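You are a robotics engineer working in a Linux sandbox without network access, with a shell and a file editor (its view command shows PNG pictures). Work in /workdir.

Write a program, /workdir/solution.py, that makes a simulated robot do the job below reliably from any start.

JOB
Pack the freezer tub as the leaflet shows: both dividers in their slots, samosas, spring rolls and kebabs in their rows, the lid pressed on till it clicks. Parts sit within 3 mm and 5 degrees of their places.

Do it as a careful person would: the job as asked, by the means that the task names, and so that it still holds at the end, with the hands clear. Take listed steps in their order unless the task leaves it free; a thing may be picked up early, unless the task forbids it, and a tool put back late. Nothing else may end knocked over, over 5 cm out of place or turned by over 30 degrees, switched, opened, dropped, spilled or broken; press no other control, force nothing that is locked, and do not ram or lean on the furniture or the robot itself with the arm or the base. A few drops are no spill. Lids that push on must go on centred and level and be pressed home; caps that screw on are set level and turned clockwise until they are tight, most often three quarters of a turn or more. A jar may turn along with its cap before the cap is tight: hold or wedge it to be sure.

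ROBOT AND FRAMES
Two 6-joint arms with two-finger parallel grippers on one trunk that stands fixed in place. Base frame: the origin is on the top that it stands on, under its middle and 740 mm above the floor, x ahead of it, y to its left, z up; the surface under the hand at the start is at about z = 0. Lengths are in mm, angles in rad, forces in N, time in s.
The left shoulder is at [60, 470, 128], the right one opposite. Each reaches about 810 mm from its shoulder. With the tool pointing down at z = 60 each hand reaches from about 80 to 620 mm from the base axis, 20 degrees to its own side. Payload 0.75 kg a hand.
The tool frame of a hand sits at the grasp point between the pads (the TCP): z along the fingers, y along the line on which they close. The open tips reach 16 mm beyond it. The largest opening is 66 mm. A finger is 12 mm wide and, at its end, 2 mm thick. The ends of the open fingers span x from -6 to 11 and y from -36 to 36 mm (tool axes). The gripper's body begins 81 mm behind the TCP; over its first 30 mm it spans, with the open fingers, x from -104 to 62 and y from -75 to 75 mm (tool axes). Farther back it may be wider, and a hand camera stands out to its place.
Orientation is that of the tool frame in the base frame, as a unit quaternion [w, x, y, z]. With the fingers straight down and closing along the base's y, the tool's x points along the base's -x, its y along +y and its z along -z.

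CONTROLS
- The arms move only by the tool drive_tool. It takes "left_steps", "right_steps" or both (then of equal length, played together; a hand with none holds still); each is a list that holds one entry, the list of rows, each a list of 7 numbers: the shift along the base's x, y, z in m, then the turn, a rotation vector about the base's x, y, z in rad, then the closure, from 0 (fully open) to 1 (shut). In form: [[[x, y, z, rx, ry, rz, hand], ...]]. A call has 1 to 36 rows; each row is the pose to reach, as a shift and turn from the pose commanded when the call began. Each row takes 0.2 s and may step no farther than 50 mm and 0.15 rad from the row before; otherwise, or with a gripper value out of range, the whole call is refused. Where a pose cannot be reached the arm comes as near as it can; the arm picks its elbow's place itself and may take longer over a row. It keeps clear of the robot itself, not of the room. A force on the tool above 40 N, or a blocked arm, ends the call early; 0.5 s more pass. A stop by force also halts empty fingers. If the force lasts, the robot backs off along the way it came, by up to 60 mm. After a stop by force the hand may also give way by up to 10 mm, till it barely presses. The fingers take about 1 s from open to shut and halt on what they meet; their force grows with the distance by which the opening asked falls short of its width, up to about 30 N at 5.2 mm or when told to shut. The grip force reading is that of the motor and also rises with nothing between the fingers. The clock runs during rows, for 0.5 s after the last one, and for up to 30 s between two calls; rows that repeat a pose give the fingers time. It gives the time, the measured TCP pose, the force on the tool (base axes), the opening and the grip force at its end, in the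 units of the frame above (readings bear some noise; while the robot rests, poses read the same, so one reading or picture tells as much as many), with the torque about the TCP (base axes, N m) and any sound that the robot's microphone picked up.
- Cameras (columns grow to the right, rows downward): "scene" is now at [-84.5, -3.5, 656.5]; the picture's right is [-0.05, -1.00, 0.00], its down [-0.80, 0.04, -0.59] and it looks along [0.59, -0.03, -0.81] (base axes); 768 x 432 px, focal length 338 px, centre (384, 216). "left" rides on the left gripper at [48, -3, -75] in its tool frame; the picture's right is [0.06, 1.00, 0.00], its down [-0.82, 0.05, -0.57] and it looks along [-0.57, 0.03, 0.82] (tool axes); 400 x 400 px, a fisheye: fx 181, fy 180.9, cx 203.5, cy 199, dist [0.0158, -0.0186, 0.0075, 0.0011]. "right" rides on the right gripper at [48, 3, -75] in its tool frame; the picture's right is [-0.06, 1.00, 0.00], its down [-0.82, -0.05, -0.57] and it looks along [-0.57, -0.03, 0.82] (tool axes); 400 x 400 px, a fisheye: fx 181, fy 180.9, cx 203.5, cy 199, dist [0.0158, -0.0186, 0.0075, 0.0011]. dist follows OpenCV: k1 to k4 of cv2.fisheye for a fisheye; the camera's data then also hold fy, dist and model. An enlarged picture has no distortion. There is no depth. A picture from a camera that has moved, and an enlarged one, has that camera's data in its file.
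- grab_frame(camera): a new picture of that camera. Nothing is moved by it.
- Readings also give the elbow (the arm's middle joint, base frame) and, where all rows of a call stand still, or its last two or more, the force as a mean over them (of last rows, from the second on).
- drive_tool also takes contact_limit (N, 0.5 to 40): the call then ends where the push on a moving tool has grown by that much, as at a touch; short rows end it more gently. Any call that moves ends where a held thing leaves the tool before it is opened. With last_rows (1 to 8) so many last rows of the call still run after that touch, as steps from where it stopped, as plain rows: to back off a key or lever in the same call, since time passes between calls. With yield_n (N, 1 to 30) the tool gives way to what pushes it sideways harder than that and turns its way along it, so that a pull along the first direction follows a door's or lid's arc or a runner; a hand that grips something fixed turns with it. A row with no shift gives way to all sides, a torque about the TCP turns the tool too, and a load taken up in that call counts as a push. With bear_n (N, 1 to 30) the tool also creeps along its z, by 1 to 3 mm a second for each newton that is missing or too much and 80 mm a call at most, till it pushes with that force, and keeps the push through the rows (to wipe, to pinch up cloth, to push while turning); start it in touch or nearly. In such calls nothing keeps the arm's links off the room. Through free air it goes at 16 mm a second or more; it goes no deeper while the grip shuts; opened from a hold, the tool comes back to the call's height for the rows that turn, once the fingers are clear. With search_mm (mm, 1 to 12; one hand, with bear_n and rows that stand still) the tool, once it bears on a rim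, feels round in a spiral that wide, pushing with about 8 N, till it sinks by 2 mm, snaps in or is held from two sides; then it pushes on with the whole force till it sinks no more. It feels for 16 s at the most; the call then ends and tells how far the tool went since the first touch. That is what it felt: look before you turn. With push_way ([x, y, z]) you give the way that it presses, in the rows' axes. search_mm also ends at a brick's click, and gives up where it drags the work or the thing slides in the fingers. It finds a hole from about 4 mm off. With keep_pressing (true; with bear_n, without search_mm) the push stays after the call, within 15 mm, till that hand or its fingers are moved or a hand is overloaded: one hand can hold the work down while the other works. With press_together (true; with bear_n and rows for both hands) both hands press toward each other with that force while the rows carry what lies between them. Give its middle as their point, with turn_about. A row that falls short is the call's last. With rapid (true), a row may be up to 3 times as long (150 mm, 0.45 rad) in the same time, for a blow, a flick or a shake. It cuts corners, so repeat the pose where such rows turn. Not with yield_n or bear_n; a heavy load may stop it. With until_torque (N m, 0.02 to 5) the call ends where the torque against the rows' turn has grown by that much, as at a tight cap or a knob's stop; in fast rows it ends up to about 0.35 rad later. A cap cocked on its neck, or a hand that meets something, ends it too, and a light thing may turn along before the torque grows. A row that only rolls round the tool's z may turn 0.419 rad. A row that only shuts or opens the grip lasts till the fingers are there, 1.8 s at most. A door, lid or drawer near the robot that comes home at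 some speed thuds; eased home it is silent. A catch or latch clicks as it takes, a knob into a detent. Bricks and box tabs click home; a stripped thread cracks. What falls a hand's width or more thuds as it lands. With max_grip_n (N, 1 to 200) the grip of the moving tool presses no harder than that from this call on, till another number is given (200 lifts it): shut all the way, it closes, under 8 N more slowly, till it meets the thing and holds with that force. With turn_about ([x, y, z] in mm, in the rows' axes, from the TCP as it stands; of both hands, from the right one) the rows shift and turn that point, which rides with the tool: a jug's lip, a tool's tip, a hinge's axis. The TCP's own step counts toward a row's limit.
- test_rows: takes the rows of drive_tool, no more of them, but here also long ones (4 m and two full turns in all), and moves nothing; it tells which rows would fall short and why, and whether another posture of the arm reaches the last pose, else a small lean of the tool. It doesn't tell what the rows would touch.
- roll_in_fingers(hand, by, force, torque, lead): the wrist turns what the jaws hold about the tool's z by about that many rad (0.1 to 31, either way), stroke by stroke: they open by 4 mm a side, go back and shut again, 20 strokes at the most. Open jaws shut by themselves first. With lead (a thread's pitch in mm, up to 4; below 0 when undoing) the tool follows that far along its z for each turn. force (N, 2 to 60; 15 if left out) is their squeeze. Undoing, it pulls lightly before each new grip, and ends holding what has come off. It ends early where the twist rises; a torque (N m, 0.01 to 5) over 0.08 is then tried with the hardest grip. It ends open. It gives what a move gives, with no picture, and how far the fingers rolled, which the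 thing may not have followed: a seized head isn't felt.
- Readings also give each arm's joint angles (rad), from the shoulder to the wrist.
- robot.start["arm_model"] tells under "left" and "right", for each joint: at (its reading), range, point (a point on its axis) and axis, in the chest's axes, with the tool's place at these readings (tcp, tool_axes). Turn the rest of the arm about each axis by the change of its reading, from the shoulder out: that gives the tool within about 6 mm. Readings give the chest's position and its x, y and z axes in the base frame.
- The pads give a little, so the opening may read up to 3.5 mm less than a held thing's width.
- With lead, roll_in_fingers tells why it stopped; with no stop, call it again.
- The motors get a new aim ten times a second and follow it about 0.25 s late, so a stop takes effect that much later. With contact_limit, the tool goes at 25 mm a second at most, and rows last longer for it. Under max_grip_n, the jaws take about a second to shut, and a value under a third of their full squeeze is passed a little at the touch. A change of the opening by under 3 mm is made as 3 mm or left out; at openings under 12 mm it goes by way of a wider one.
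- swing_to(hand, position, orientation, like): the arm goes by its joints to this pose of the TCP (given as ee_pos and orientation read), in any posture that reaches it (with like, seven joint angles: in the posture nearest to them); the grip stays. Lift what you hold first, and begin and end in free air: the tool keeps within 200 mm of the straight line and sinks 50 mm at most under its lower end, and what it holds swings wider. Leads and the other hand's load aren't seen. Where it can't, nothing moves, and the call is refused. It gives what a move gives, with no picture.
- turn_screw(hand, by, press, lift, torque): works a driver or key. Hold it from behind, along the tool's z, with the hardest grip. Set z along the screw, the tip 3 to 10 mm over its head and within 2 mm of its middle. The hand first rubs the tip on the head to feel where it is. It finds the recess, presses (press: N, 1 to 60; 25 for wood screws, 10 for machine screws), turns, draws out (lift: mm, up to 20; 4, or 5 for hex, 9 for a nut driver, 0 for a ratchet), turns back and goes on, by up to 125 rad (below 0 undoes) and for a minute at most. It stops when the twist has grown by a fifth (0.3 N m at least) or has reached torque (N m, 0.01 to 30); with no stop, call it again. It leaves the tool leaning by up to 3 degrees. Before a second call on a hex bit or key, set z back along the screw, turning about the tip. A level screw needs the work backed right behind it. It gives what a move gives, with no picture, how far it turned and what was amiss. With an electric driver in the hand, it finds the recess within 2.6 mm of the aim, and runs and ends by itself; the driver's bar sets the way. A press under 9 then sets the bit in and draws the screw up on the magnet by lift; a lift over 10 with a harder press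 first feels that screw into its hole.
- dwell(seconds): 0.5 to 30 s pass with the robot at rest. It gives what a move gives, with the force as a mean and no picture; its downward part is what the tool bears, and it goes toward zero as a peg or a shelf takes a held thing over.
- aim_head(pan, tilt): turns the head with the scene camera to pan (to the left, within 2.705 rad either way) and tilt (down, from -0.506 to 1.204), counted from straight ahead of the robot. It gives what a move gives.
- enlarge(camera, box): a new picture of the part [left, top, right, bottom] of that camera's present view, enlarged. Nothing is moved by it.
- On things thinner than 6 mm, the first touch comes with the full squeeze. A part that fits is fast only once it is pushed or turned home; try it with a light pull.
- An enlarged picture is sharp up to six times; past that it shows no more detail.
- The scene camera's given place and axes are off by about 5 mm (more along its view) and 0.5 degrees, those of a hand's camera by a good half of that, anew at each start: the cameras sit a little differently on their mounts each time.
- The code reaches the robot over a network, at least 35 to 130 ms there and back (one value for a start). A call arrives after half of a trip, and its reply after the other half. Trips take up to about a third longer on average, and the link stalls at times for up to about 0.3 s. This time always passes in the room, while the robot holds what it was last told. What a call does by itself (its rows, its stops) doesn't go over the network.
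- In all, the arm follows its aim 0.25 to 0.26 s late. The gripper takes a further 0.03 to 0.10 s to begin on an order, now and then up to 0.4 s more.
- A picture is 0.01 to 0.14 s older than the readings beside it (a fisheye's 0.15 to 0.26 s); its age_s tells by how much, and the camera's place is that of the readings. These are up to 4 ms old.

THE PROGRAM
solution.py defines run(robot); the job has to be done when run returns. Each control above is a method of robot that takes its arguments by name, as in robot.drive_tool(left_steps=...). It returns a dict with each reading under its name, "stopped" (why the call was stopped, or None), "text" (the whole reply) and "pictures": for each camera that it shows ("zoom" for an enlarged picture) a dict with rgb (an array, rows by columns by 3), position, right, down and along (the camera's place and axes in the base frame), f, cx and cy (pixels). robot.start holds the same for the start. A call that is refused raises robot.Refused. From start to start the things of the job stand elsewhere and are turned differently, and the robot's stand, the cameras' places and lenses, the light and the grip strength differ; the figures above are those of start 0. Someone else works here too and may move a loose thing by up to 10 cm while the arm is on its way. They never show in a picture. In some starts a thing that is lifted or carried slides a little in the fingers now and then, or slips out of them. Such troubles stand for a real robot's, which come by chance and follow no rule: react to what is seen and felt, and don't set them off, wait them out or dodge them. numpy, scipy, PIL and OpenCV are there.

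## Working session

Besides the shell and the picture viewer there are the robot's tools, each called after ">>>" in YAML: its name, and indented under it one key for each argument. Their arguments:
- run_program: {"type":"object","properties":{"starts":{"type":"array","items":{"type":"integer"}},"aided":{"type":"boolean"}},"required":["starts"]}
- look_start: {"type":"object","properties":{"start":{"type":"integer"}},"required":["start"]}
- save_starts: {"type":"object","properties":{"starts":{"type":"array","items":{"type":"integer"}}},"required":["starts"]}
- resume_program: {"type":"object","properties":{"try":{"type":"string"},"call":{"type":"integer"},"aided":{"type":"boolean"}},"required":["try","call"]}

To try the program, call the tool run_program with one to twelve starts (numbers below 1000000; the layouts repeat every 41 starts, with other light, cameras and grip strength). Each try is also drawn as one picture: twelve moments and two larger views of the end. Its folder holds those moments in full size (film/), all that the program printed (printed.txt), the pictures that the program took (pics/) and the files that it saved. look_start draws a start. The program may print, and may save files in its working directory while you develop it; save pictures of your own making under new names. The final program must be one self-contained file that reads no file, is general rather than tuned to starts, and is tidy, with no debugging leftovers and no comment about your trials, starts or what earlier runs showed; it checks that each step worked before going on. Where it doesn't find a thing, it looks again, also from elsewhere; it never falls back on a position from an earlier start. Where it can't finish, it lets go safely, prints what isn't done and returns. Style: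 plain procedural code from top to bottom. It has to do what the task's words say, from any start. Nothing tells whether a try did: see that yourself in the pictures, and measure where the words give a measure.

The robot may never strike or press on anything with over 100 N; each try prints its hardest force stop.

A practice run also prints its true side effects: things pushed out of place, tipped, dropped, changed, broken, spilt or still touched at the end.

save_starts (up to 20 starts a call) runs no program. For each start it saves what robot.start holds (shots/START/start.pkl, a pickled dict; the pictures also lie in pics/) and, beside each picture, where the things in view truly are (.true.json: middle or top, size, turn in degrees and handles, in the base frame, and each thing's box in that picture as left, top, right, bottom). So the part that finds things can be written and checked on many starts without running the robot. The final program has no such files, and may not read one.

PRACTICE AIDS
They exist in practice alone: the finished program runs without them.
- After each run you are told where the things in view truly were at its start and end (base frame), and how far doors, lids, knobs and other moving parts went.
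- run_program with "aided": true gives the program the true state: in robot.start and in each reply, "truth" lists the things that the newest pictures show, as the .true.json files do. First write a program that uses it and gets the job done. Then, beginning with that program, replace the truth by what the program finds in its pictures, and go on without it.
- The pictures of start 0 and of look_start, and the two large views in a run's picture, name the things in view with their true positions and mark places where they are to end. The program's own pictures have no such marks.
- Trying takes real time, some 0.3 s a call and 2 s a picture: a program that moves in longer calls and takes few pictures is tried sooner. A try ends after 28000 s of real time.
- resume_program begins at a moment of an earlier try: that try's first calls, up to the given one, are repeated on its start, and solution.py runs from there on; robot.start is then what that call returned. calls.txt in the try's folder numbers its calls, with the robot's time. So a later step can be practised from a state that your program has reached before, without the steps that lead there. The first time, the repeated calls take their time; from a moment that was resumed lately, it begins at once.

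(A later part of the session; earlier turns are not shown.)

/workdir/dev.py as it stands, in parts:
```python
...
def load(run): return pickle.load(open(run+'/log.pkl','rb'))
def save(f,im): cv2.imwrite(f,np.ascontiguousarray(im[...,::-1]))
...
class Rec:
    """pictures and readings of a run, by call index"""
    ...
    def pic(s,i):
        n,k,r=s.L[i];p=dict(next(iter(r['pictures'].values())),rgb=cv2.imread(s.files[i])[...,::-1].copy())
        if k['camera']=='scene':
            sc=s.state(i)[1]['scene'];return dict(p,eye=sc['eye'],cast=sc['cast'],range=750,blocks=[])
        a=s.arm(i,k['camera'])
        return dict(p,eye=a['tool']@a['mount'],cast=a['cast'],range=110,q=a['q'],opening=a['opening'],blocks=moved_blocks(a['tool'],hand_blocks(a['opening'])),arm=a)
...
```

>>> run_program:
  starts: [0,4,10]
  aided: true

```text
start 0: the program ran to its end; ended at 206 s after 115 calls; force stops 0; side effects: none; picture: runs/019_start0/film.png
truly, at the start (base frame, mm): freezer tub middle [402.0, -8.0, 33.0], turned -90.0 degrees; teal divider middle [245.0, -8.0, 38.0], turned -90.0 degrees; teal divider middle [205.0, -8.0, 38.0], turned -90.0 degrees; samosa middle [146.0, 318.0, 11.0], turned -133.0 degrees; samosa middle [397.0, 280.0, 23.0], turned -31.0 degrees; samosa middle [534.0, 360.0, 14.0], turned 36.0 degrees; spring roll middle [435.0, 380.0, 24.0], turned -87.0 degrees; spring roll middle [355.0, 393.0, 24.0], turned -88.0 degrees; spring roll middle [153.0, 148.0, 12.0], turned -115.0 degrees; spring roll middle [306.0, 267.0, 24.0], turned -93.0 degrees; kebab middle [465.0, 187.0, 21.0], turned -90.0 degrees; kebab middle [385.0, 187.0, 21.0], turned -20.0 degrees; kebab middle [155.0, 63.0, 9.0], turned 179.0 degrees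; kebab middle [237.0, 274.0, 21.0], turned -31.0 degrees; clear lid middle [378.0, -304.0, 27.0], turned 0.0 degrees; yellow napkin middle [386.0, -594.0, 18.0], its own corners [[355.0, -617.0, 1.0], [272.0, -558.0, 13.0], [461.0, -622.0, 18.0], [483.0, -660.0, 1.0]], 20% lying open
truly, at the end (base frame, mm): freezer tub middle [403.0, -9.0, 33.0], turned -90.0 degrees; teal divider middle [244.0, -8.0, 38.0], turned -90.0 degrees; teal divider middle [403.0, 40.0, 34.0], turned 0.0 degrees; samosa middle [146.0, 318.0, 11.0], turned -133.0 degrees; samosa middle [397.0, 280.0, 23.0], turned -31.0 degrees; samosa middle [534.0, 360.0, 14.0], turned 36.0 degrees; spring roll middle [435.0, 380.0, 24.0], turned -87.0 degrees; spring roll middle [355.0, 393.0, 24.0], turned -88.0 degrees; spring roll middle [153.0, 148.0, 12.0], turned -115.0 degrees; spring roll middle [306.0, 267.0, 24.0], turned -93.0 degrees; kebab middle [465.0, 187.0, 21.0], turned -90.0 degrees; kebab middle [385.0, 187.0, 21.0], turned -20.0 degrees; kebab middle [155.0, 63.0, 9.0], turned 179.0 degrees; kebab middle [237.0, 274.0, 21.0], turned -31.0 degrees; clear lid middle [378.0, -304.0, 27.0], turned 0.0 degrees; white divider holder middle [224.0, -8.0, 22.0], turned -90.0 degrees
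calls 116 pics 41 cpu 8

start 4: the program ran to its end; ended at 377 s after 200 calls; force stops 0; side effects: none; picture: runs/019_start4/film.png
truly, at the start (base frame, mm): freezer tub middle [402.0, -58.0, 33.0], turned -90.0 degrees; teal divider middle [245.0, -58.0, 38.0], turned -90.0 degrees; teal divider middle [205.0, -58.0, 38.0], turned -90.0 degrees; samosa middle [126.0, 314.0, 11.0], turned -37.0 degrees; samosa middle [353.0, 223.0, 23.0], turned -102.0 degrees; samosa middle [453.0, 226.0, 23.0], turned -86.0 degrees; spring roll middle [396.0, 335.0, 24.0], turned 143.0 degrees; spring roll middle [538.0, 255.0, 19.0], turned 55.0 degrees; spring roll middle [272.0, 359.0, 24.0], turned -91.0 degrees; spring roll middle [288.0, 154.0, 24.0], turned 180.0 degrees; kebab middle [454.0, 136.0, 21.0], turned 93.0 degrees; kebab middle [385.0, 137.0, 21.0], turned -20.0 degrees; kebab middle [155.0, 209.0, 9.0], turned -139.0 degrees; kebab middle [199.0, 101.0, 21.0], turned -63.0 degrees; clear lid middle [350.0, -350.0, 27.0], turned 0.0 degrees; yellow napkin middle [386.0, -644.0, 18.0], its own corners [[355.0, -667.0, 1.0], [272.0, -608.0, 13.0], [461.0, -672.0, 18.0], [483.0, -710.0, 1.0]], 20% lying open
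truly, at the end (base frame, mm): freezer tub middle [403.0, -56.0, 33.0], turned -90.0 degrees; teal divider middle [403.0, -16.0, 39.0], turned -175.0 degrees; teal divider middle [404.0, -111.0, 34.0], turned -180.0 degrees; samosa middle [126.0, 314.0, 11.0], turned -37.0 degrees; samosa middle [353.0, 223.0, 23.0], turned -102.0 degrees; samosa middle [453.0, 226.0, 23.0], turned -86.0 degrees; spring roll middle [396.0, 335.0, 24.0], turned 143.0 degrees; spring roll middle [535.0, 258.0, 19.0], turned 56.0 degrees; spring roll middle [272.0, 359.0, 24.0], turned -91.0 degrees; spring roll middle [288.0, 154.0, 24.0], turned 180.0 degrees; kebab middle [454.0, 136.0, 21.0], turned 93.0 degrees; kebab middle [385.0, 137.0, 21.0], turned -20.0 degrees; kebab middle [155.0, 209.0, 9.0], turned -139.0 degrees; kebab middle [199.0, 101.0, 21.0], turned -63.0 degrees; clear lid middle [403.0, -56.0, 63.0], turned 90.0 degrees; yellow napkin middle [386.0, -644.0, 18.0], its own corners [[355.0, -667.0, 1.0], [272.0, -608.0, 13.0], [461.0, -672.0, 18.0], [483.0, -710.0, 1.0]], 20% lying open
calls 201 pics 56 cpu 12

start 10: the program ran to its end; ended at 296 s after 166 calls; force stops 1, the hardest at 42 N; side effects: none; picture: runs/019_start10/film.png
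truly, at the start (base frame, mm): freezer tub middle [402.0, -108.0, 33.0], turned -90.0 degrees; teal divider middle [245.0, -108.0, 38.0], turned -90.0 degrees; teal divider middle [205.0, -108.0, 38.0], turned -90.0 degrees; samosa middle [223.0, 153.0, 23.0], turned -154.0 degrees; samosa middle [541.0, 222.0, 12.0], turned -176.0 degrees; samosa middle [535.0, 308.0, 13.0], turned -11.0 degrees; spring roll middle [436.0, 177.0, 24.0], turned -176.0 degrees; spring roll middle [364.0, 262.0, 24.0], turned 177.0 degrees; spring roll middle [270.0, 260.0, 24.0], turned 25.0 degrees; spring roll middle [172.0, 252.0, 21.0], turned 135.0 degrees; kebab middle [465.0, 117.0, 21.0], turned 91.0 degrees; kebab middle [359.0, 101.0, 21.0], turned 106.0 degrees; kebab middle [201.0, 49.0, 21.0], turned 130.0 degrees; kebab middle [136.0, -78.0, 9.0], turned -103.0 degrees; clear lid middle [350.0, -436.0, 27.0], turned -104.0 degrees; yellow napkin middle [386.0, -694.0, 18.0], its own corners [[355.0, -717.0, 1.0], [272.0, -658.0, 13.0], [461.0, -722.0, 18.0], [483.0, -760.0, 1.0]], 20% lying open
truly, at the end (base frame, mm): freezer tub middle [404.0, -109.0, 33.0], turned -90.0 degrees; teal divider middle [404.0, -164.0, 34.0], turned 180.0 degrees; teal divider middle [404.0, -59.0, 34.0], turned 180.0 degrees; samosa middle [224.0, 153.0, 23.0], turned -154.0 degrees; samosa middle [542.0, 222.0, 12.0], turned -176.0 degrees; samosa middle [536.0, 308.0, 13.0], turned -10.0 degrees; spring roll middle [436.0, 177.0, 24.0], turned -176.0 degrees; spring roll middle [364.0, 262.0, 24.0], turned 177.0 degrees; spring roll middle [270.0, 260.0, 24.0], turned 25.0 degrees; spring roll middle [172.0, 252.0, 21.0], turned 134.0 degrees; kebab middle [465.0, 117.0,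 21.0], turned 91.0 degrees; kebab middle [359.0, 101.0, 21.0], turned 106.0 degrees; kebab middle [201.0, 49.0, 21.0], turned 130.0 degrees; kebab middle [136.0, -78.0, 9.0], turned -103.0 degrees; clear lid middle [404.0, -109.0, 61.0], turned -90.0 degrees; yellow napkin middle [386.0, -694.0, 18.0], its own corners [[355.0, -717.0, 1.0], [272.0, -658.0, 13.0], [461.0, -722.0, 18.0], [483.0, -760.0, 1.0]], 20% lying open
calls 167 pics 57 cpu 15
```

```bash
cd /workdir && cat > nt.sh <<'EOF'
#!/bin/sh
# nt.sh run start [grep pattern]
sed -E 's/array\(//g; s/\.0\b//g; s/([0-9])\. /\1 /g; s/([0-9])\.\]/\1]/g; s/([0-9])\.,/\1,/g; s/,//g; s/ +/ /g; s/\[ /[/g; s/ \]/]/g; s/-0([] ])/0\1/g; s/[()]//g' /workdir/runs/$1_start$2/notes.txt | grep -E "${3:-.}" | cut -c1-${4:-170}
EOF
chmod +x nt.sh; for s in 0 4 10; do echo == $s; ./nt.sh 019 $s | tail -n +3; done
```

```text
== 0
 74 divider [0 49] left from [204.3 -3.8 38] cost 0.15 lean 0 0.39
 77 seen 0.98 [-1 0.3 -1.3 0 0.1 -0.2]
 85 gripped 1.9 of 3 miss [-0.4 0.1 -0.3 0.1 -0.3 -0.1] 30.2 [2.4 -4.3 0.5]
 89 held 1 [0 0.4 0 -0.3 -0.3 0.3] 1.9
 89 tub 0.98 [0.8 -0.1 -0.3 0 0 -0.1]
 93 hover [0.4 0 0.6 -0.1 -0.2 0] [0 49 63 0 1] [402 -8 -90]
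 95 wriggled [0.3 0.3 -1.5 0 0.1 0.1] [1.4 -0.2 0.6] [-1 50 47 0 1] [403 -9 -90]
 96 down [0 0.7 0.7 0.1 0.2 0.1] [-4.4 5.6 -0.6] [0 49 22 0 0] [403 -9 -90]
 105 = divider [0 49] true [0 0 0 0] 0 scene [-0.4 0.5 -0.1 0.3] 0.68
 105 divider [0 -56] right from [244 -3.5 38.5] cost 0 lean 0 0.33
 108 seen 1 [-0.6 -4.1 -2.8 0 0.1 -0.2]
 114 not reached [0.2 0.7 -1.9 0.3 -0.2 0.2]
== 4
 74 divider [0 49] right from [248.1 -54.8 38.4] cost 2.86 lean 8 0.22
 77 seen 0.92 [-0.3 0 -1.7 0 -0.1 -0.3]
 84 gripped 2 of 3 miss [1.2 -0.6 0 -0.2 0.1 -0.2] 20 [0.4 -0.4 0.4]
 88 held 1 [0 -0.9 0 0.3 0.2 -0.1] 2
 88 tub 0.99 [1.1 0.3 0.2 0 0.1 -0.1]
 94 hover [0.7 0.7 0.6 0.3 -0.2 0] [0 49 57 0 0] [402 -58 -90]
 96 wriggled [0.2 0.4 0.1 0 0 0.1] [1.2 1.5 2] [1 50 40 0 0] [402 -58 -90]
 97 down [0.2 0.2 -5.2 -0.3 0.3 0] [-2 -3.6 6.1] [1 49 22 0 0] [402 -57 -90]
 100 held 1 [0 0.1 0 0.3 3.3 -0.6] 2
 100 tub 0.95 [0.8 0.2 0.1 0 0 -0.2]
 105 hover [0.3 0.4 0.7 0.1 -0.2 0] [0 49 57 0 3] [402 -57 -90]
 107 wriggled [0.1 0 -3.8 0 0.1 0.2] [-1.5 -2.3 -0.1] [0 49 44 0 4] [403 -57 -90]
 108 down [-1.6 -0.5 -5.5 -0.5 0.5 0.1] [-0.4 -0.7 5.8] [1 49 22 0 1] [403 -57 -90]
 111 held 1 [0 -0.1 0.1 0.3 4.1 0] 2
 111 tub 0.97 [0.6 2.4 0.1 0.1 0 -0.2]
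 113 hover [-0.4 0.1 0.6 -0.1 -0.3 -0.2] [-1 51 57 1 3] [403 -56 -90]
 115 wriggled [-0.8 0.3 -1 0 0 0.1] [0.4 -1.2 -0.1] [0 49 40 0 4] [403 -55 -90]
 116 down [-2.3 -0.7 -5.5 -0.4 0.7 -0.1] [0.2 -0.5 8.2] [1 49 22 0 0] [403 -55 -90]
 119 held 0.97 [0 -0.2 0 0.4 4.1 0] 2
 119 tub 0.97 [1.1 3.5 -0.6 0.2 0.1 -0.2]
 124 hover [-0.2 -0.2 0.4 -0.2 -0.2 -0.1] [-1 51 56 1 3] [403 -55 -90]
 126 wriggled [-1.3 0.3 1 -0.1 0 0.2] [2.5 2.9 3.2] [0 49 38 0 4] [403 -54 -90]
 127 down [-2.2 -0.5 -6.4 -0.5 0.8 0.2] [0.5 -0.5 8.4] [0 50 22 0 0] [403 -54 -90]
 137 = divider [0 49] true [0 0 19 0] 10 scene [-1.4 -0.8 0 0.2] 1
 137 divider [0 -56] right from [207.7 -54.7 37.8] cost 0 lean 0 -0.08
 140 seen 1 [0.8 -0.8 -1.6 0 0 -0.3]
 144 gripped 2 of 3 miss [0.6 -0.3 -0.2 0.1 0.1 -0.3] 19.9 [0.6 1.5 0.5]
 148 held 0.96 [0 -0.7 0 0.3 0 -0.2] 2
 148 tub 0.95 [0.3 -0.3 0.4 0 0 0]
 152 hover [0.1 -0.2 0.4 -0.1 -0.3 0.1] [0 -55 62 0 0] [403 -54 -90]
 154 wriggled [-0.6 0.1 0.8 0.1 0 -0.2] [1.7 1.2 0.5] [1 -55 43 0 0] [403 -54 -90]
 155 down [-0.8 0 -1.1 -0.1 0.3 0.1] [-2.6 -2.7 5.1] [0 36 36 7 7] [404 -54 -90]
 164 = divider [0 49] true [0 -13 14 7] 7 scene [20.2 -12.8 3.9 7.2] 0.73
 164 = divider [0 -56] true [0 1 0 0] 0 scene [-0.5 0 -0.1 -0.2] 1
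 164 lid [0 0] right from [350.4 -343.8 17.4] cost 0.06 lean 0 -0.07
 166 seen 1 [2.9 -3.8 -3.7 0.1 0.4 0]
 170 gripped 15.6 of 16 miss [0.3 -0.3 -0.9 0 0.1 -0.1] 19.9 [0.8 0 -0.2]
 174 held 0.95 [-2.6 -0.3 1.7 -0.2 0.4 0.2] 15.6
 174 tub 0.95 [0.1 0.4 0.2 0.2 0 0.1]
 179 hover [-0.1 -0.2 1 0 -0.1 0] [0 0 43.5 0 0] [404 -54 -90]
 182 down 9 [0.9 1 -8.7 0.3 -0.1 0.2] [-4.4 -4.6 -2.8] [-1 -1 40.5 0 0] [404 -54 -90] []
 183 down 6 [0.4 -0.3 -4.3 0.1 -0.3 0.1] [2.8 3.7 4] [1 0 36.5 0 1] [403 -54 -90] []
 184 down 3 [0.5 -0.1 -4.5 -0.1 0 0.1] [-2.4 -3 -2.1] [1 0 36.5 0 1] [403 -54 -90] []
 185 down 0 [0.2 -0.6 -4.3 -0.5 0.2 0.1] [2.9 3.1 7.6] [1 1 36.5 0 1] [403 -54 -90] []
 186 down -5 [0 -1 -4.2 -0.7 0.5 0.1] [-2.8 -3.3 9] [0 1 36.5 0 1] [404 -54 -90] []
 187 down -10 [-0.2 -1.1 -4.1 -0.9 0.6 0.1] [-6.5 -9.4 9] [0 0 36.5 0 1] [404 -53 -90] []
 188 down -16 [-0.4 -1.5 -3.9 -1.4 1.1 0.1] [-3 -3.8 18.7] [1 0 36.5 0 1] [404 -53 -90] []
 189 down -22 [-0.6 -3.6 1.4 -1.8 1.2 0.4] [-6.1 -7.6 13.2] [1 1 36.5 0 1] [404 -53 -90] []
 190 down -30 [-0.8 -4.5 3.1 -2.2 1.6 0.2] [-7.8 -7.7 20.5] [0 0 36.5 0 1] [405 -52 -90] []
 200 = lid [0 0] true [0 0 3.5 0] 1 scene
== 10
 75 divider [0 49] right from [210.5 -103.3 38.1] cost 0 lean 0 0.34
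 78 seen 1 [-0.4 -0.8 -2.2 0 0.1 0]
 83 gripped 1.9 of 3 miss [0.7 0 -0.4 0 0.1 0.1] 33.1 [-0.9 -1.2 -0.2]
 86 held 1 [0 -0.1 0 0 -1 0.4] 1.9
 86 tub 0.98 [0.2 0 0 0 0.1 -0.1]
 92 hover [0.4 1.1 1.5 0.3 -0.2 -0.1] [0 47 64 0 1] [402 -108 -90]
 94 wriggled [0.4 0.5 -1 0.3 -0.1 -0.1] [-4.1 -3.6 -0.7] [1 49 48 0 1] [401 -109 -90]
 95 down [-0.1 0 2.4 0.2 -0.1 -0.1] [0.6 0.7 4.4] [1 49 22 0 0] [402 -109 -90]
 104 = divider [0 49] true [1 0 0 0] 0 scene [-0.1 -0.1 0 -0.2] 0.68
 104 divider [0 -56] right from [251.6 -103.4 38.8] cost 0 lean 0 0.1
 107 seen 1 [-1 -0.4 -1.6 0 -0.1 -0.1]
 111 gripped 1.9 of 3 miss [0.2 0.4 -0.8 0 0.1 0] 32.8 [-0.9 -1.9 0.2]
 114 held 1 [0 -0.2 0 0 -0.7 0.3] 1.9
 114 tub 0.98 [0.7 0.6 0.1 0 0 0]
 116 hover [0.3 0.2 0.3 0.3 -0.4 -0.1] [0 -56 64 0 1] [402 -109 -90]
 118 wriggled [-0.5 -0.7 -1.4 -0.1 0.1 -0.1] [2.6 0.7 0.2] [1 -56 48 0 0] [402 -108 -90]
 119 down [-0.7 -0.9 1.5 -0.2 0.2 -0.2] [0.2 0.5 4.4] [0 -56 22 0 0] [403 -108 -90]
 128 = divider [0 49] true [0 0 0 0] 0 scene [0 -0.2 0 -0.2] 0.68
 128 = divider [0 -56] true [0 0 0 0] 0 scene [0 -0.2 -0.1 -0.2] 0.99
 128 lid [0 0] right from [354.8 -428 16.6] cost 0.01 lean 0 0.16
 131 seen 1 [2.8 -4 -2.7 -0.2 0.4 -0.4]
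 136 gripped 15.3 of 16 miss [0.1 0.5 -0.3 0 -0.1 0] 33 [0.2 -0.6 0.2]
 139 held 0.91 [-1.5 -0.2 1.4 -0.1 0.2 0.1] 15.3
 139 tub 0.81 [0.4 0.6 -0.1 0.1 0 -0.1]
 141 hover [0 0.2 -0.7 0.2 0 0.2] [0 -1 45.5 0 0] [403 -108 -90]
 144 down 9 [0.3 -0.6 -8.1 0.1 -0.1 0.1] [-1.5 -2.4 -1.5] [0 0 40.5 0 0] [403 -108 -90] []
 145 down 6 [-0.1 -0.5 -5.9 0 0 0] [0 1 -1.1] [0 0 37.5 0 0] [403 -108 -90] []
 146 down 3 [0.6 0 -3.5 0 0 0] [-2.2 -0.9 2] [0 -1 35.5 0 0] [403 -108 -90] []
 147 down 0 [0.3 -0.5 -3.3 -0.3 0.3 -0.1] [2.2 3.6 8.8] [0 0 35.5 0 0] [403 -108 -90] []
 148 down -5 [0.1 -0.6 -3 -0.5 0.5 -0.2] [-0.8 -0.4 10] [0 0 35.5 0 0] [403 -108 -90] []
 149 down -10 [0.3 -0.6 -1.8 -0.7 0.6 -0.3] [-3.3 -3.3 16.2] [0 0 34.5 0 0] [403 -108 -90] []
 150 down -16 [0.2 -0.8 -1.6 -0.9 0.9 -0.3] [-8.6 -9 16.7] [0 0 34.5 0 0] [403 -108 -90] []
 151 down -22 [-0.1 -1.3 -1.8 -1.3 1.3 -0.3] [-7.5 -7.3 26] [0 0 34.5 0 0] [404 -107 -90] []
 152 STOPPED stopped in row 12 right hand: the force on the tool passed its limit at 42 N the readings are from after the stop; the commanded pose is now the measured one
 152 SHORT []
 152 down -30 [-0.4 -1.7 -2.1 -1.6 1.5 -0.4] [1.7 1.7 4.3] [0 0 34.5 0 0] [404 -107 -90] []
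 166 = lid [0 0] true [0 0 1.5 0] 0 scene
```

```bash
cd /workdir && python - <<'EOF'
from dev import *
L=load('runs/019_start10')
base=set(L[140][2])
for i in range(141,156): print(i,L[i][0],{k:v for k,v in L[i][2].items() if k not in base}, [l for l in L[i][2]['text'].split('\n') if not any(l.startswith(w) for w in('time','left','right','chest','head'))])
print([o for o in L[-1][2]['truth'] if o['name']=='clear lid'])
d='runs/019_start10/'
a=[cv2.imread(f)[...,::-1] for f in [sorted(glob.glob(d+'v*seen.jpg'))[-1],sorted(glob.glob(d+'v*held.jpg'))[-1],sorted(glob.glob(d+'v*tub.jpg'))[-1]]]+[Rec(d).pic(143)['rgb']]
R=Rec(d)
b=[cv2.imread(d+'lid1.png')[...,::-1],R.pic([i for i in R.files if R.L[i][1]['camera']=='scene' and i>155][0])['rgb']]
top=np.hstack(a);bot=np.hstack(b);save('tmp/a.png',np.vstack([top[:,:1536],bot]))
EOF
```

```text
141 drive_tool {'time': 261.3, 'left_ee_pos': [299.6, 559.4, 201.3], 'left_orientation': [0.001, 0.001, 1.0, 0.001], 'left_force': [-0.2, 0.1, 0.4], 'left_torque': [0.01, -0.01, 0.02], 'left_gripper_width': 66.0, 'left_grasp_force': 0.1, 'left_joint angles': [-0.356, -0.337, 0.0, 2.007, -0.002, 1.471, -0.358], 'left_elbow': [20.1, 454.9, 430.9], 'right_ee_pos': [400.6, -103.1, 93.6], 'right_orientation': [0.021, -0.697, 0.717, 0.015], 'right_force': [-0.6, -0.1, -1.6], 'right_torque': [0.1, -0.07, -0.01], 'right_gripper_width': 15.3, 'right_grasp_force': 33.1, 'right_joint angles': [0.812, 0.517, 0.0, 1.278, 0.03, 1.307, -0.74], 'right_elbow': [198.0, -325.0, 359.9], "right joints allow a turn about the tool's z of": [3.665, -2.269], 'chest position': [-0.1, -0.0, 128.2], 'chest axes': [[1.0, 0.0, 0.0], [0.0, 1.0, 0.0], [0.0, 0.0, 1.0]], 'head pan, tilt': [-0.002, 1.002]} []
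142 enlarge {} ['4.00 times; it has an f, cx and cy of its own']
143 grab_frame {'taken': ''} ['taken']
144 drive_tool {'time': 263.3, 'left_ee_pos': [299.6, 559.4, 201.3], 'left_orientation': [0.001, 0.001, 1.0, 0.001], 'left_force': [-0.3, 0.3, -0.5], 'left_torque': [-0.02, 0.0, 0.0], 'left_gripper_width': 66.0, 'left_grasp_force': 0.0, 'left_joint angles': [-0.356, -0.337, 0.0, 2.007, -0.002, 1.471, -0.358], 'left_elbow': [20.1, 454.9, 430.9], 'right_ee_pos': [400.3, -102.3, 88.0], 'right_orientation': [0.021, -0.697, 0.717, 0.016], 'right_force': [-1.5, -2.4, -1.5], 'right_torque': [0.1, -0.06, 0.02], 'right_gripper_width': 15.3, 'right_grasp_force': 32.5, 'right_joint angles': [0.812, 0.52, 0.0, 1.29, 0.031, 1.288, -0.74], 'right_elbow': [198.0, -324.0, 359.1], "right joints allow a turn about the tool's z of": [3.665, -2.269], 'chest position': [-0.1, -0.0, 128.2], 'chest axes': [[1.0, 0.0, 0.0], [0.0, 1.0, 0.0], [0.0, 0.0, 1.0]], 'head pan, tilt': [-0.002, 1.002]} []
145 drive_tool {'time': 264.9, 'left_ee_pos': [299.6, 559.4, 201.3], 'left_orientation': [0.001, 0.001, 1.0, 0.001], 'left_force': [-0.5, -0.6, 0.4], 'left_torque': [0.05, -0.01, -0.01], 'left_gripper_width': 66.0, 'left_grasp_force': 0.1, 'left_joint angles': [-0.356, -0.337, 0.0, 2.007, -0.002, 1.471, -0.358], 'left_elbow': [20.1, 454.9, 430.9], 'right_ee_pos': [400.7, -102.5, 85.8], 'right_orientation': [0.022, -0.697, 0.716, 0.016], 'right_force': [0.0, 1.0, -1.1], 'right_torque': [0.03, 0.02, 0.01], 'right_gripper_width': 15.3, 'right_grasp_force': 33.0, 'right_joint angles': [0.812, 0.522, 0.0, 1.297, 0.031, 1.278, -0.744], 'right_elbow': [198.0, -324.0, 359.1], "right joints allow a turn about the tool's z of": [3.665, -2.269], 'chest position': [-0.1, -0.0, 128.2], 'chest axes': [[1.0, 0.0, 0.0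], [0.0, 1.0, 0.0], [0.0, 0.0, 1.0]], 'head pan, tilt': [-0.002, 1.002]} []
146 drive_tool {'time': 266.5, 'left_ee_pos': [299.6, 559.4, 201.3], 'left_orientation': [0.001, 0.001, 1.0, 0.001], 'left_force': [-0.2, 0.1, -0.3], 'left_torque': [0.01, 0.01, 0.02], 'left_gripper_width': 66.0, 'left_grasp_force': 0.0, 'left_joint angles': [-0.356, -0.337, 0.0, 2.007, -0.002, 1.471, -0.358], 'left_elbow': [20.1, 454.9, 430.9], 'right_ee_pos': [400.0, -103.0, 83.4], 'right_orientation': [0.022, -0.697, 0.716, 0.016], 'right_force': [-2.2, -0.9, 2.0], 'right_torque': [-0.16, 0.08, 0.0], 'right_gripper_width': 15.3, 'right_grasp_force': 33.3, 'right_joint angles': [0.812, 0.522, 0.0, 1.306, 0.031, 1.269, -0.744], 'right_elbow': [198.0, -324.0, 359.1], "right joints allow a turn about the tool's z of": [3.665, -2.269], 'chest position': [-0.1, -0.0, 128.2], 'chest axes': [[1.0, 0.0, 0.0], [0.0, 1.0, 0.0], [0.0, 0.0, 1.0]], 'head pan, tilt': [-0.002, 1.002]} []
147 drive_tool {'time': 268.3, 'left_ee_pos': [299.6, 559.4, 201.3], 'left_orientation': [0.001, 0.001, 1.0, 0.001], 'left_force': [0.3, -0.6, -0.4], 'left_torque': [0.02, 0.04, 0.02], 'left_gripper_width': 66.0, 'left_grasp_force': 0.1, 'left_joint angles': [-0.356, -0.337, 0.0, 2.007, -0.002, 1.471, -0.358], 'left_elbow': [20.1, 454.9, 430.9], 'right_ee_pos': [400.3, -102.5, 83.3], 'right_orientation': [0.026, -0.698, 0.716, 0.016], 'right_force': [2.2, 3.6, 8.8], 'right_torque': [-0.42, 0.35, 0.03], 'right_gripper_width': 15.3, 'right_grasp_force': 33.0, 'right_joint angles': [0.812, 0.518, 0.0, 1.309, 0.031, 1.262, -0.745], 'right_elbow': [198.0, -325.2, 359.1], "right joints allow a turn about the tool's z of": [3.665, -2.269], 'chest position': [-0.1, -0.0, 128.2], 'chest axes': [[1.0, 0.0, 0.0001], [0.0, 1.0, 0.0], [-0.0001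, 0.0, 1.0]], 'head pan, tilt': [-0.002, 1.002]} []
148 drive_tool {'time': 270.3, 'left_ee_pos': [299.6, 559.4, 201.3], 'left_orientation': [0.001, 0.001, 1.0, 0.001], 'left_force': [-0.5, 0.1, 0.0], 'left_torque': [-0.03, -0.02, -0.01], 'left_gripper_width': 66.0, 'left_grasp_force': 0.1, 'left_joint angles': [-0.356, -0.337, 0.0, 2.007, -0.002, 1.471, -0.358], 'left_elbow': [20.1, 454.9, 430.9], 'right_ee_pos': [400.5, -102.4, 83.0], 'right_orientation': [0.028, -0.698, 0.715, 0.016], 'right_force': [-0.8, -0.4, 10.0], 'right_torque': [-0.04, 0.06, 0.05], 'right_gripper_width': 15.3, 'right_grasp_force': 33.3, 'right_joint angles': [0.812, 0.517, 0.0, 1.314, 0.031, 1.253, -0.745], 'right_elbow': [197.9, -325.0, 360.0], "right joints allow a turn about the tool's z of": [3.665, -2.269], 'chest position': [-0.1, -0.0, 128.2], 'chest axes': [[1.0, 0.0, 0.0001], [0.0, 1.0, 0.0], [-0.0001, 0.0, 1.0]], 'head pan, tilt': [-0.002, 1.002]} []
149 drive_tool {'time': 272.7, 'left_ee_pos': [299.6, 559.4, 201.3], 'left_orientation': [0.001, 0.001, 1.0, 0.001], 'left_force': [-0.3, -0.5, -0.9], 'left_torque': [-0.03, -0.01, 0.02], 'left_gripper_width': 66.0, 'left_grasp_force': 0.1, 'left_joint angles': [-0.356, -0.337, 0.0, 2.007, -0.002, 1.471, -0.358], 'left_elbow': [20.1, 454.9, 430.9], 'right_ee_pos': [400.3, -102.4, 81.8], 'right_orientation': [0.03, -0.699, 0.714, 0.016], 'right_force': [-3.3, -3.3, 16.2], 'right_torque': [-0.46, 0.44, 0.09], 'right_gripper_width': 15.5, 'right_grasp_force': 32.5, 'right_joint angles': [0.812, 0.513, 0.0, 1.325, 0.031, 1.243, -0.747], 'right_elbow': [197.1, -326.0, 359.8], "right joints allow a turn about the tool's z of": [3.665, -2.269], 'chest position': [-0.1, -0.0, 128.2], 'chest axes': [[1.0, 0.0, 0.0002], [0.0, 1.0, -0.0001], [-0.0002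, 0.0001, 1.0]], 'head pan, tilt': [-0.002, 1.002], 'heard': 'snap'} ['heard: snap']
150 drive_tool {'time': 275.3, 'left_ee_pos': [299.6, 559.4, 201.3], 'left_orientation': [0.001, 0.001, 1.0, 0.001], 'left_force': [-0.5, -0.8, -0.6], 'left_torque': [-0.01, 0.01, -0.02], 'left_gripper_width': 66.0, 'left_grasp_force': 0.0, 'left_joint angles': [-0.356, -0.337, 0.0, 2.007, -0.002, 1.471, -0.358], 'left_elbow': [20.1, 454.9, 430.9], 'right_ee_pos': [400.5, -102.2, 81.7], 'right_orientation': [0.033, -0.699, 0.714, 0.016], 'right_force': [-8.6, -9.0, 16.7], 'right_torque': [-0.28, 0.21, 0.05], 'right_gripper_width': 15.5, 'right_grasp_force': 33.2, 'right_joint angles': [0.812, 0.511, 0.0, 1.326, 0.031, 1.237, -0.747], 'right_elbow': [197.1, -326.0, 359.8], "right joints allow a turn about the tool's z of": [3.665, -2.269], 'chest position': [-0.1, -0.0, 128.2], 'chest axes': [[1.0, 0.0, 0.0002], [0.0, 1.0, -0.0001], [-0.0002, 0.0001, 1.0]], 'head pan, tilt': [-0.002, 1.002]} []
151 drive_tool {'time': 278.3, 'left_ee_pos': [299.6, 559.4, 201.3], 'left_orientation': [0.001, 0.001, 1.0, 0.001], 'left_force': [-0.2, 0.2, 0.3], 'left_torque': [0.0, -0.03, 0.0], 'left_gripper_width': 66.0, 'left_grasp_force': 0.1, 'left_joint angles': [-0.356, -0.337, 0.0, 2.007, -0.002, 1.471, -0.358], 'left_elbow': [20.1, 454.9, 430.9], 'right_ee_pos': [400.8, -101.7, 81.9], 'right_orientation': [0.038, -0.699, 0.714, 0.016], 'right_force': [-7.5, -7.3, 26.0], 'right_torque': [-0.54, 0.53, 0.08], 'right_gripper_width': 15.5, 'right_grasp_force': 32.6, 'right_joint angles': [0.812, 0.506, 0.0, 1.337, 0.031, 1.223, -0.747], 'right_elbow': [196.1, -326.9, 360.9], "right joints allow a turn about the tool's z of": [3.665, -2.269], 'chest position': [-0.1, -0.0, 128.2], 'chest axes': [[1.0, 0.0,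 0.0003], [0.0, 1.0, -0.0001], [-0.0003, 0.0001, 1.0]], 'head pan, tilt': [-0.002, 1.002]} []
152 drive_tool {'time': 281.2, 'left_ee_pos': [299.6, 559.5, 201.3], 'left_orientation': [0.001, 0.001, 1.0, 0.001], 'left_force': [-0.1, -0.1, -0.3], 'left_torque': [-0.04, 0.01, 0.02], 'left_gripper_width': 66.0, 'left_grasp_force': 0.0, 'left_joint angles': [-0.356, -0.337, 0.0, 2.007, -0.002, 1.471, -0.358], 'left_elbow': [20.1, 454.9, 430.9], 'right_ee_pos': [401.1, -101.4, 82.3], 'right_orientation': [0.041, -0.699, 0.714, 0.016], 'right_force': [1.7, 1.7, 4.3], 'right_torque': [-0.23, 0.26, 0.03], 'right_gripper_width': 15.5, 'right_grasp_force': 32.8, 'right_joint angles': [0.812, 0.501, 0.0, 1.344, 0.031, 1.211, -0.747], 'right_elbow': [195.1, -327.0, 363.0], "right joints allow a turn about the tool's z of": [3.665, -2.269], 'chest position': [-0.1, -0.0, 128.2], 'chest axes': [[1.0, 0.0001, 0.0001], [-0.0001, 1.0, 0.0], [-0.0001, 0.0, 1.0]], 'head pan, tilt': [-0.002, 1.002], 'stops so far': '1, the hardest at 42 N', 'stopped in row 12 (right hand)': 'the force on the tool passed its limit at 42 N (the readings are from after the stop); the commanded pose is now the measured one'} ['stops so far: 1, the hardest at 42 N', 'stopped in row 12 (right hand): the force on the tool passed its limit at 42 N (the readings are from after the stop); the commanded pose is now the measured one']
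153 drive_tool {'time': 282.8, 'left_ee_pos': [299.6, 559.4, 201.3], 'left_orientation': [0.001, 0.001, 1.0, 0.001], 'left_force': [-0.1, 0.0, -0.1], 'left_torque': [-0.01, 0.02, 0.01], 'left_gripper_width': 66.0, 'left_grasp_force': 0.1, 'left_joint angles': [-0.356, -0.337, 0.0, 2.007, -0.002, 1.471, -0.358], 'left_elbow': [20.1, 454.9, 430.9], 'right_ee_pos': [401.2, -102.4, 85.2], 'right_orientation': [0.029, -0.697, 0.716, 0.017], 'right_force': [0.0, 0.2, -4.6], 'right_torque': [0.01, 0.07, 0.0], 'right_gripper_width': 15.5, 'right_grasp_force': 33.2, 'right_joint angles': [0.81, 0.515, 0.0, 1.307, 0.031, 1.26, -0.744], 'right_elbow': [198.0, -325.0, 360.2], "right joints allow a turn about the tool's z of": [3.665, -2.269], 'chest position': [-0.1, -0.0, 128.2], 'chest axes': [[1.0, 0.0, -0.0001], [0.0, 1.0, 0.0], [0.0001, 0.0, 1.0]], 'head pan, tilt': [-0.002, 1.002], 'stops so far': '1, the hardest at 42 N'} ['stops so far: 1, the hardest at 42 N']
154 drive_tool {'time': 284.2, 'left_ee_pos': [299.6, 559.4, 201.3], 'left_orientation': [0.001, 0.001, 1.0, 0.001], 'left_force': [0.7, 0.2, -0.4], 'left_mean force': [-0.07, 0.12, 0.12], 'left_torque': [-0.01, -0.02, -0.03], 'left_gripper_width': 66.0, 'left_grasp_force': 0.1, 'left_joint angles': [-0.356, -0.337, 0.0, 2.007, -0.002, 1.471, -0.358], 'left_elbow': [20.1, 454.9, 430.9], 'right_ee_pos': [401.4, -102.2, 85.4], 'right_orientation': [0.029, -0.697, 0.716, 0.016], 'right_force': [0.8, 1.7, -0.2], 'right_mean force': [1.19, 1.01, -1.26], 'right_torque': [-0.05, 0.11, -0.02], 'right_gripper_width': 30.4, 'right_grasp_force': 0.0, 'right_joint angles': [0.81, 0.515, 0.0, 1.307, 0.031, 1.26, -0.744], 'right_elbow': [198.0, -325.0, 360.2], "right joints allow a turn about the tool's z of": [3.665, -2.269], 'chest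 position': [-0.1, -0.0, 128.2], 'chest axes': [[1.0, 0.0, 0.0], [0.0, 1.0, 0.0], [0.0, 0.0, 1.0]], 'head pan, tilt': [-0.002, 1.002], 'stops so far': '1, the hardest at 42 N'} ['stops so far: 1, the hardest at 42 N']
155 drive_tool {'time': 287.1, 'left_ee_pos': [299.6, 559.4, 201.3], 'left_orientation': [0.001, 0.001, 1.0, 0.001], 'left_force': [-0.8, 0.2, -0.8], 'left_torque': [-0.02, 0.0, 0.0], 'left_gripper_width': 66.0, 'left_grasp_force': 0.1, 'left_joint angles': [-0.356, -0.337, 0.0, 2.007, -0.002, 1.471, -0.358], 'left_elbow': [20.1, 454.9, 430.9], 'right_ee_pos': [402.8, -100.6, 149.0], 'right_orientation': [0.041, -0.697, 0.715, 0.017], 'right_force': [2.2, 2.0, 0.1], 'right_torque': [0.03, 0.0, -0.03], 'right_gripper_width': 30.4, 'right_grasp_force': 0.2, 'right_joint angles': [0.81, 0.466, 0.0, 1.175, 0.031, 1.417, -0.74], 'right_elbow': [189.9, -334.2, 368.9], "right joints allow a turn about the tool's z of": [3.665, -2.269], 'chest position': [-0.1, -0.0, 128.2], 'chest axes': [[1.0, 0.0, 0.0], [0.0, 1.0, 0.0], [0.0, 0.0, 1.0]], 'head pan, tilt': [-0.002, 1.002], 'stops so far': '1, the hardest at 42 N'} ['stops so far: 1, the hardest at 42 N']
[{'name': 'clear lid', 'centre': [404.0, -109.0, 61.0], 'size': [278.0, 234.0, 29.0], 'yaw': -90.0, 'tilt': 0, 'foot_top_z': [46.0, 75.0]}]
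```

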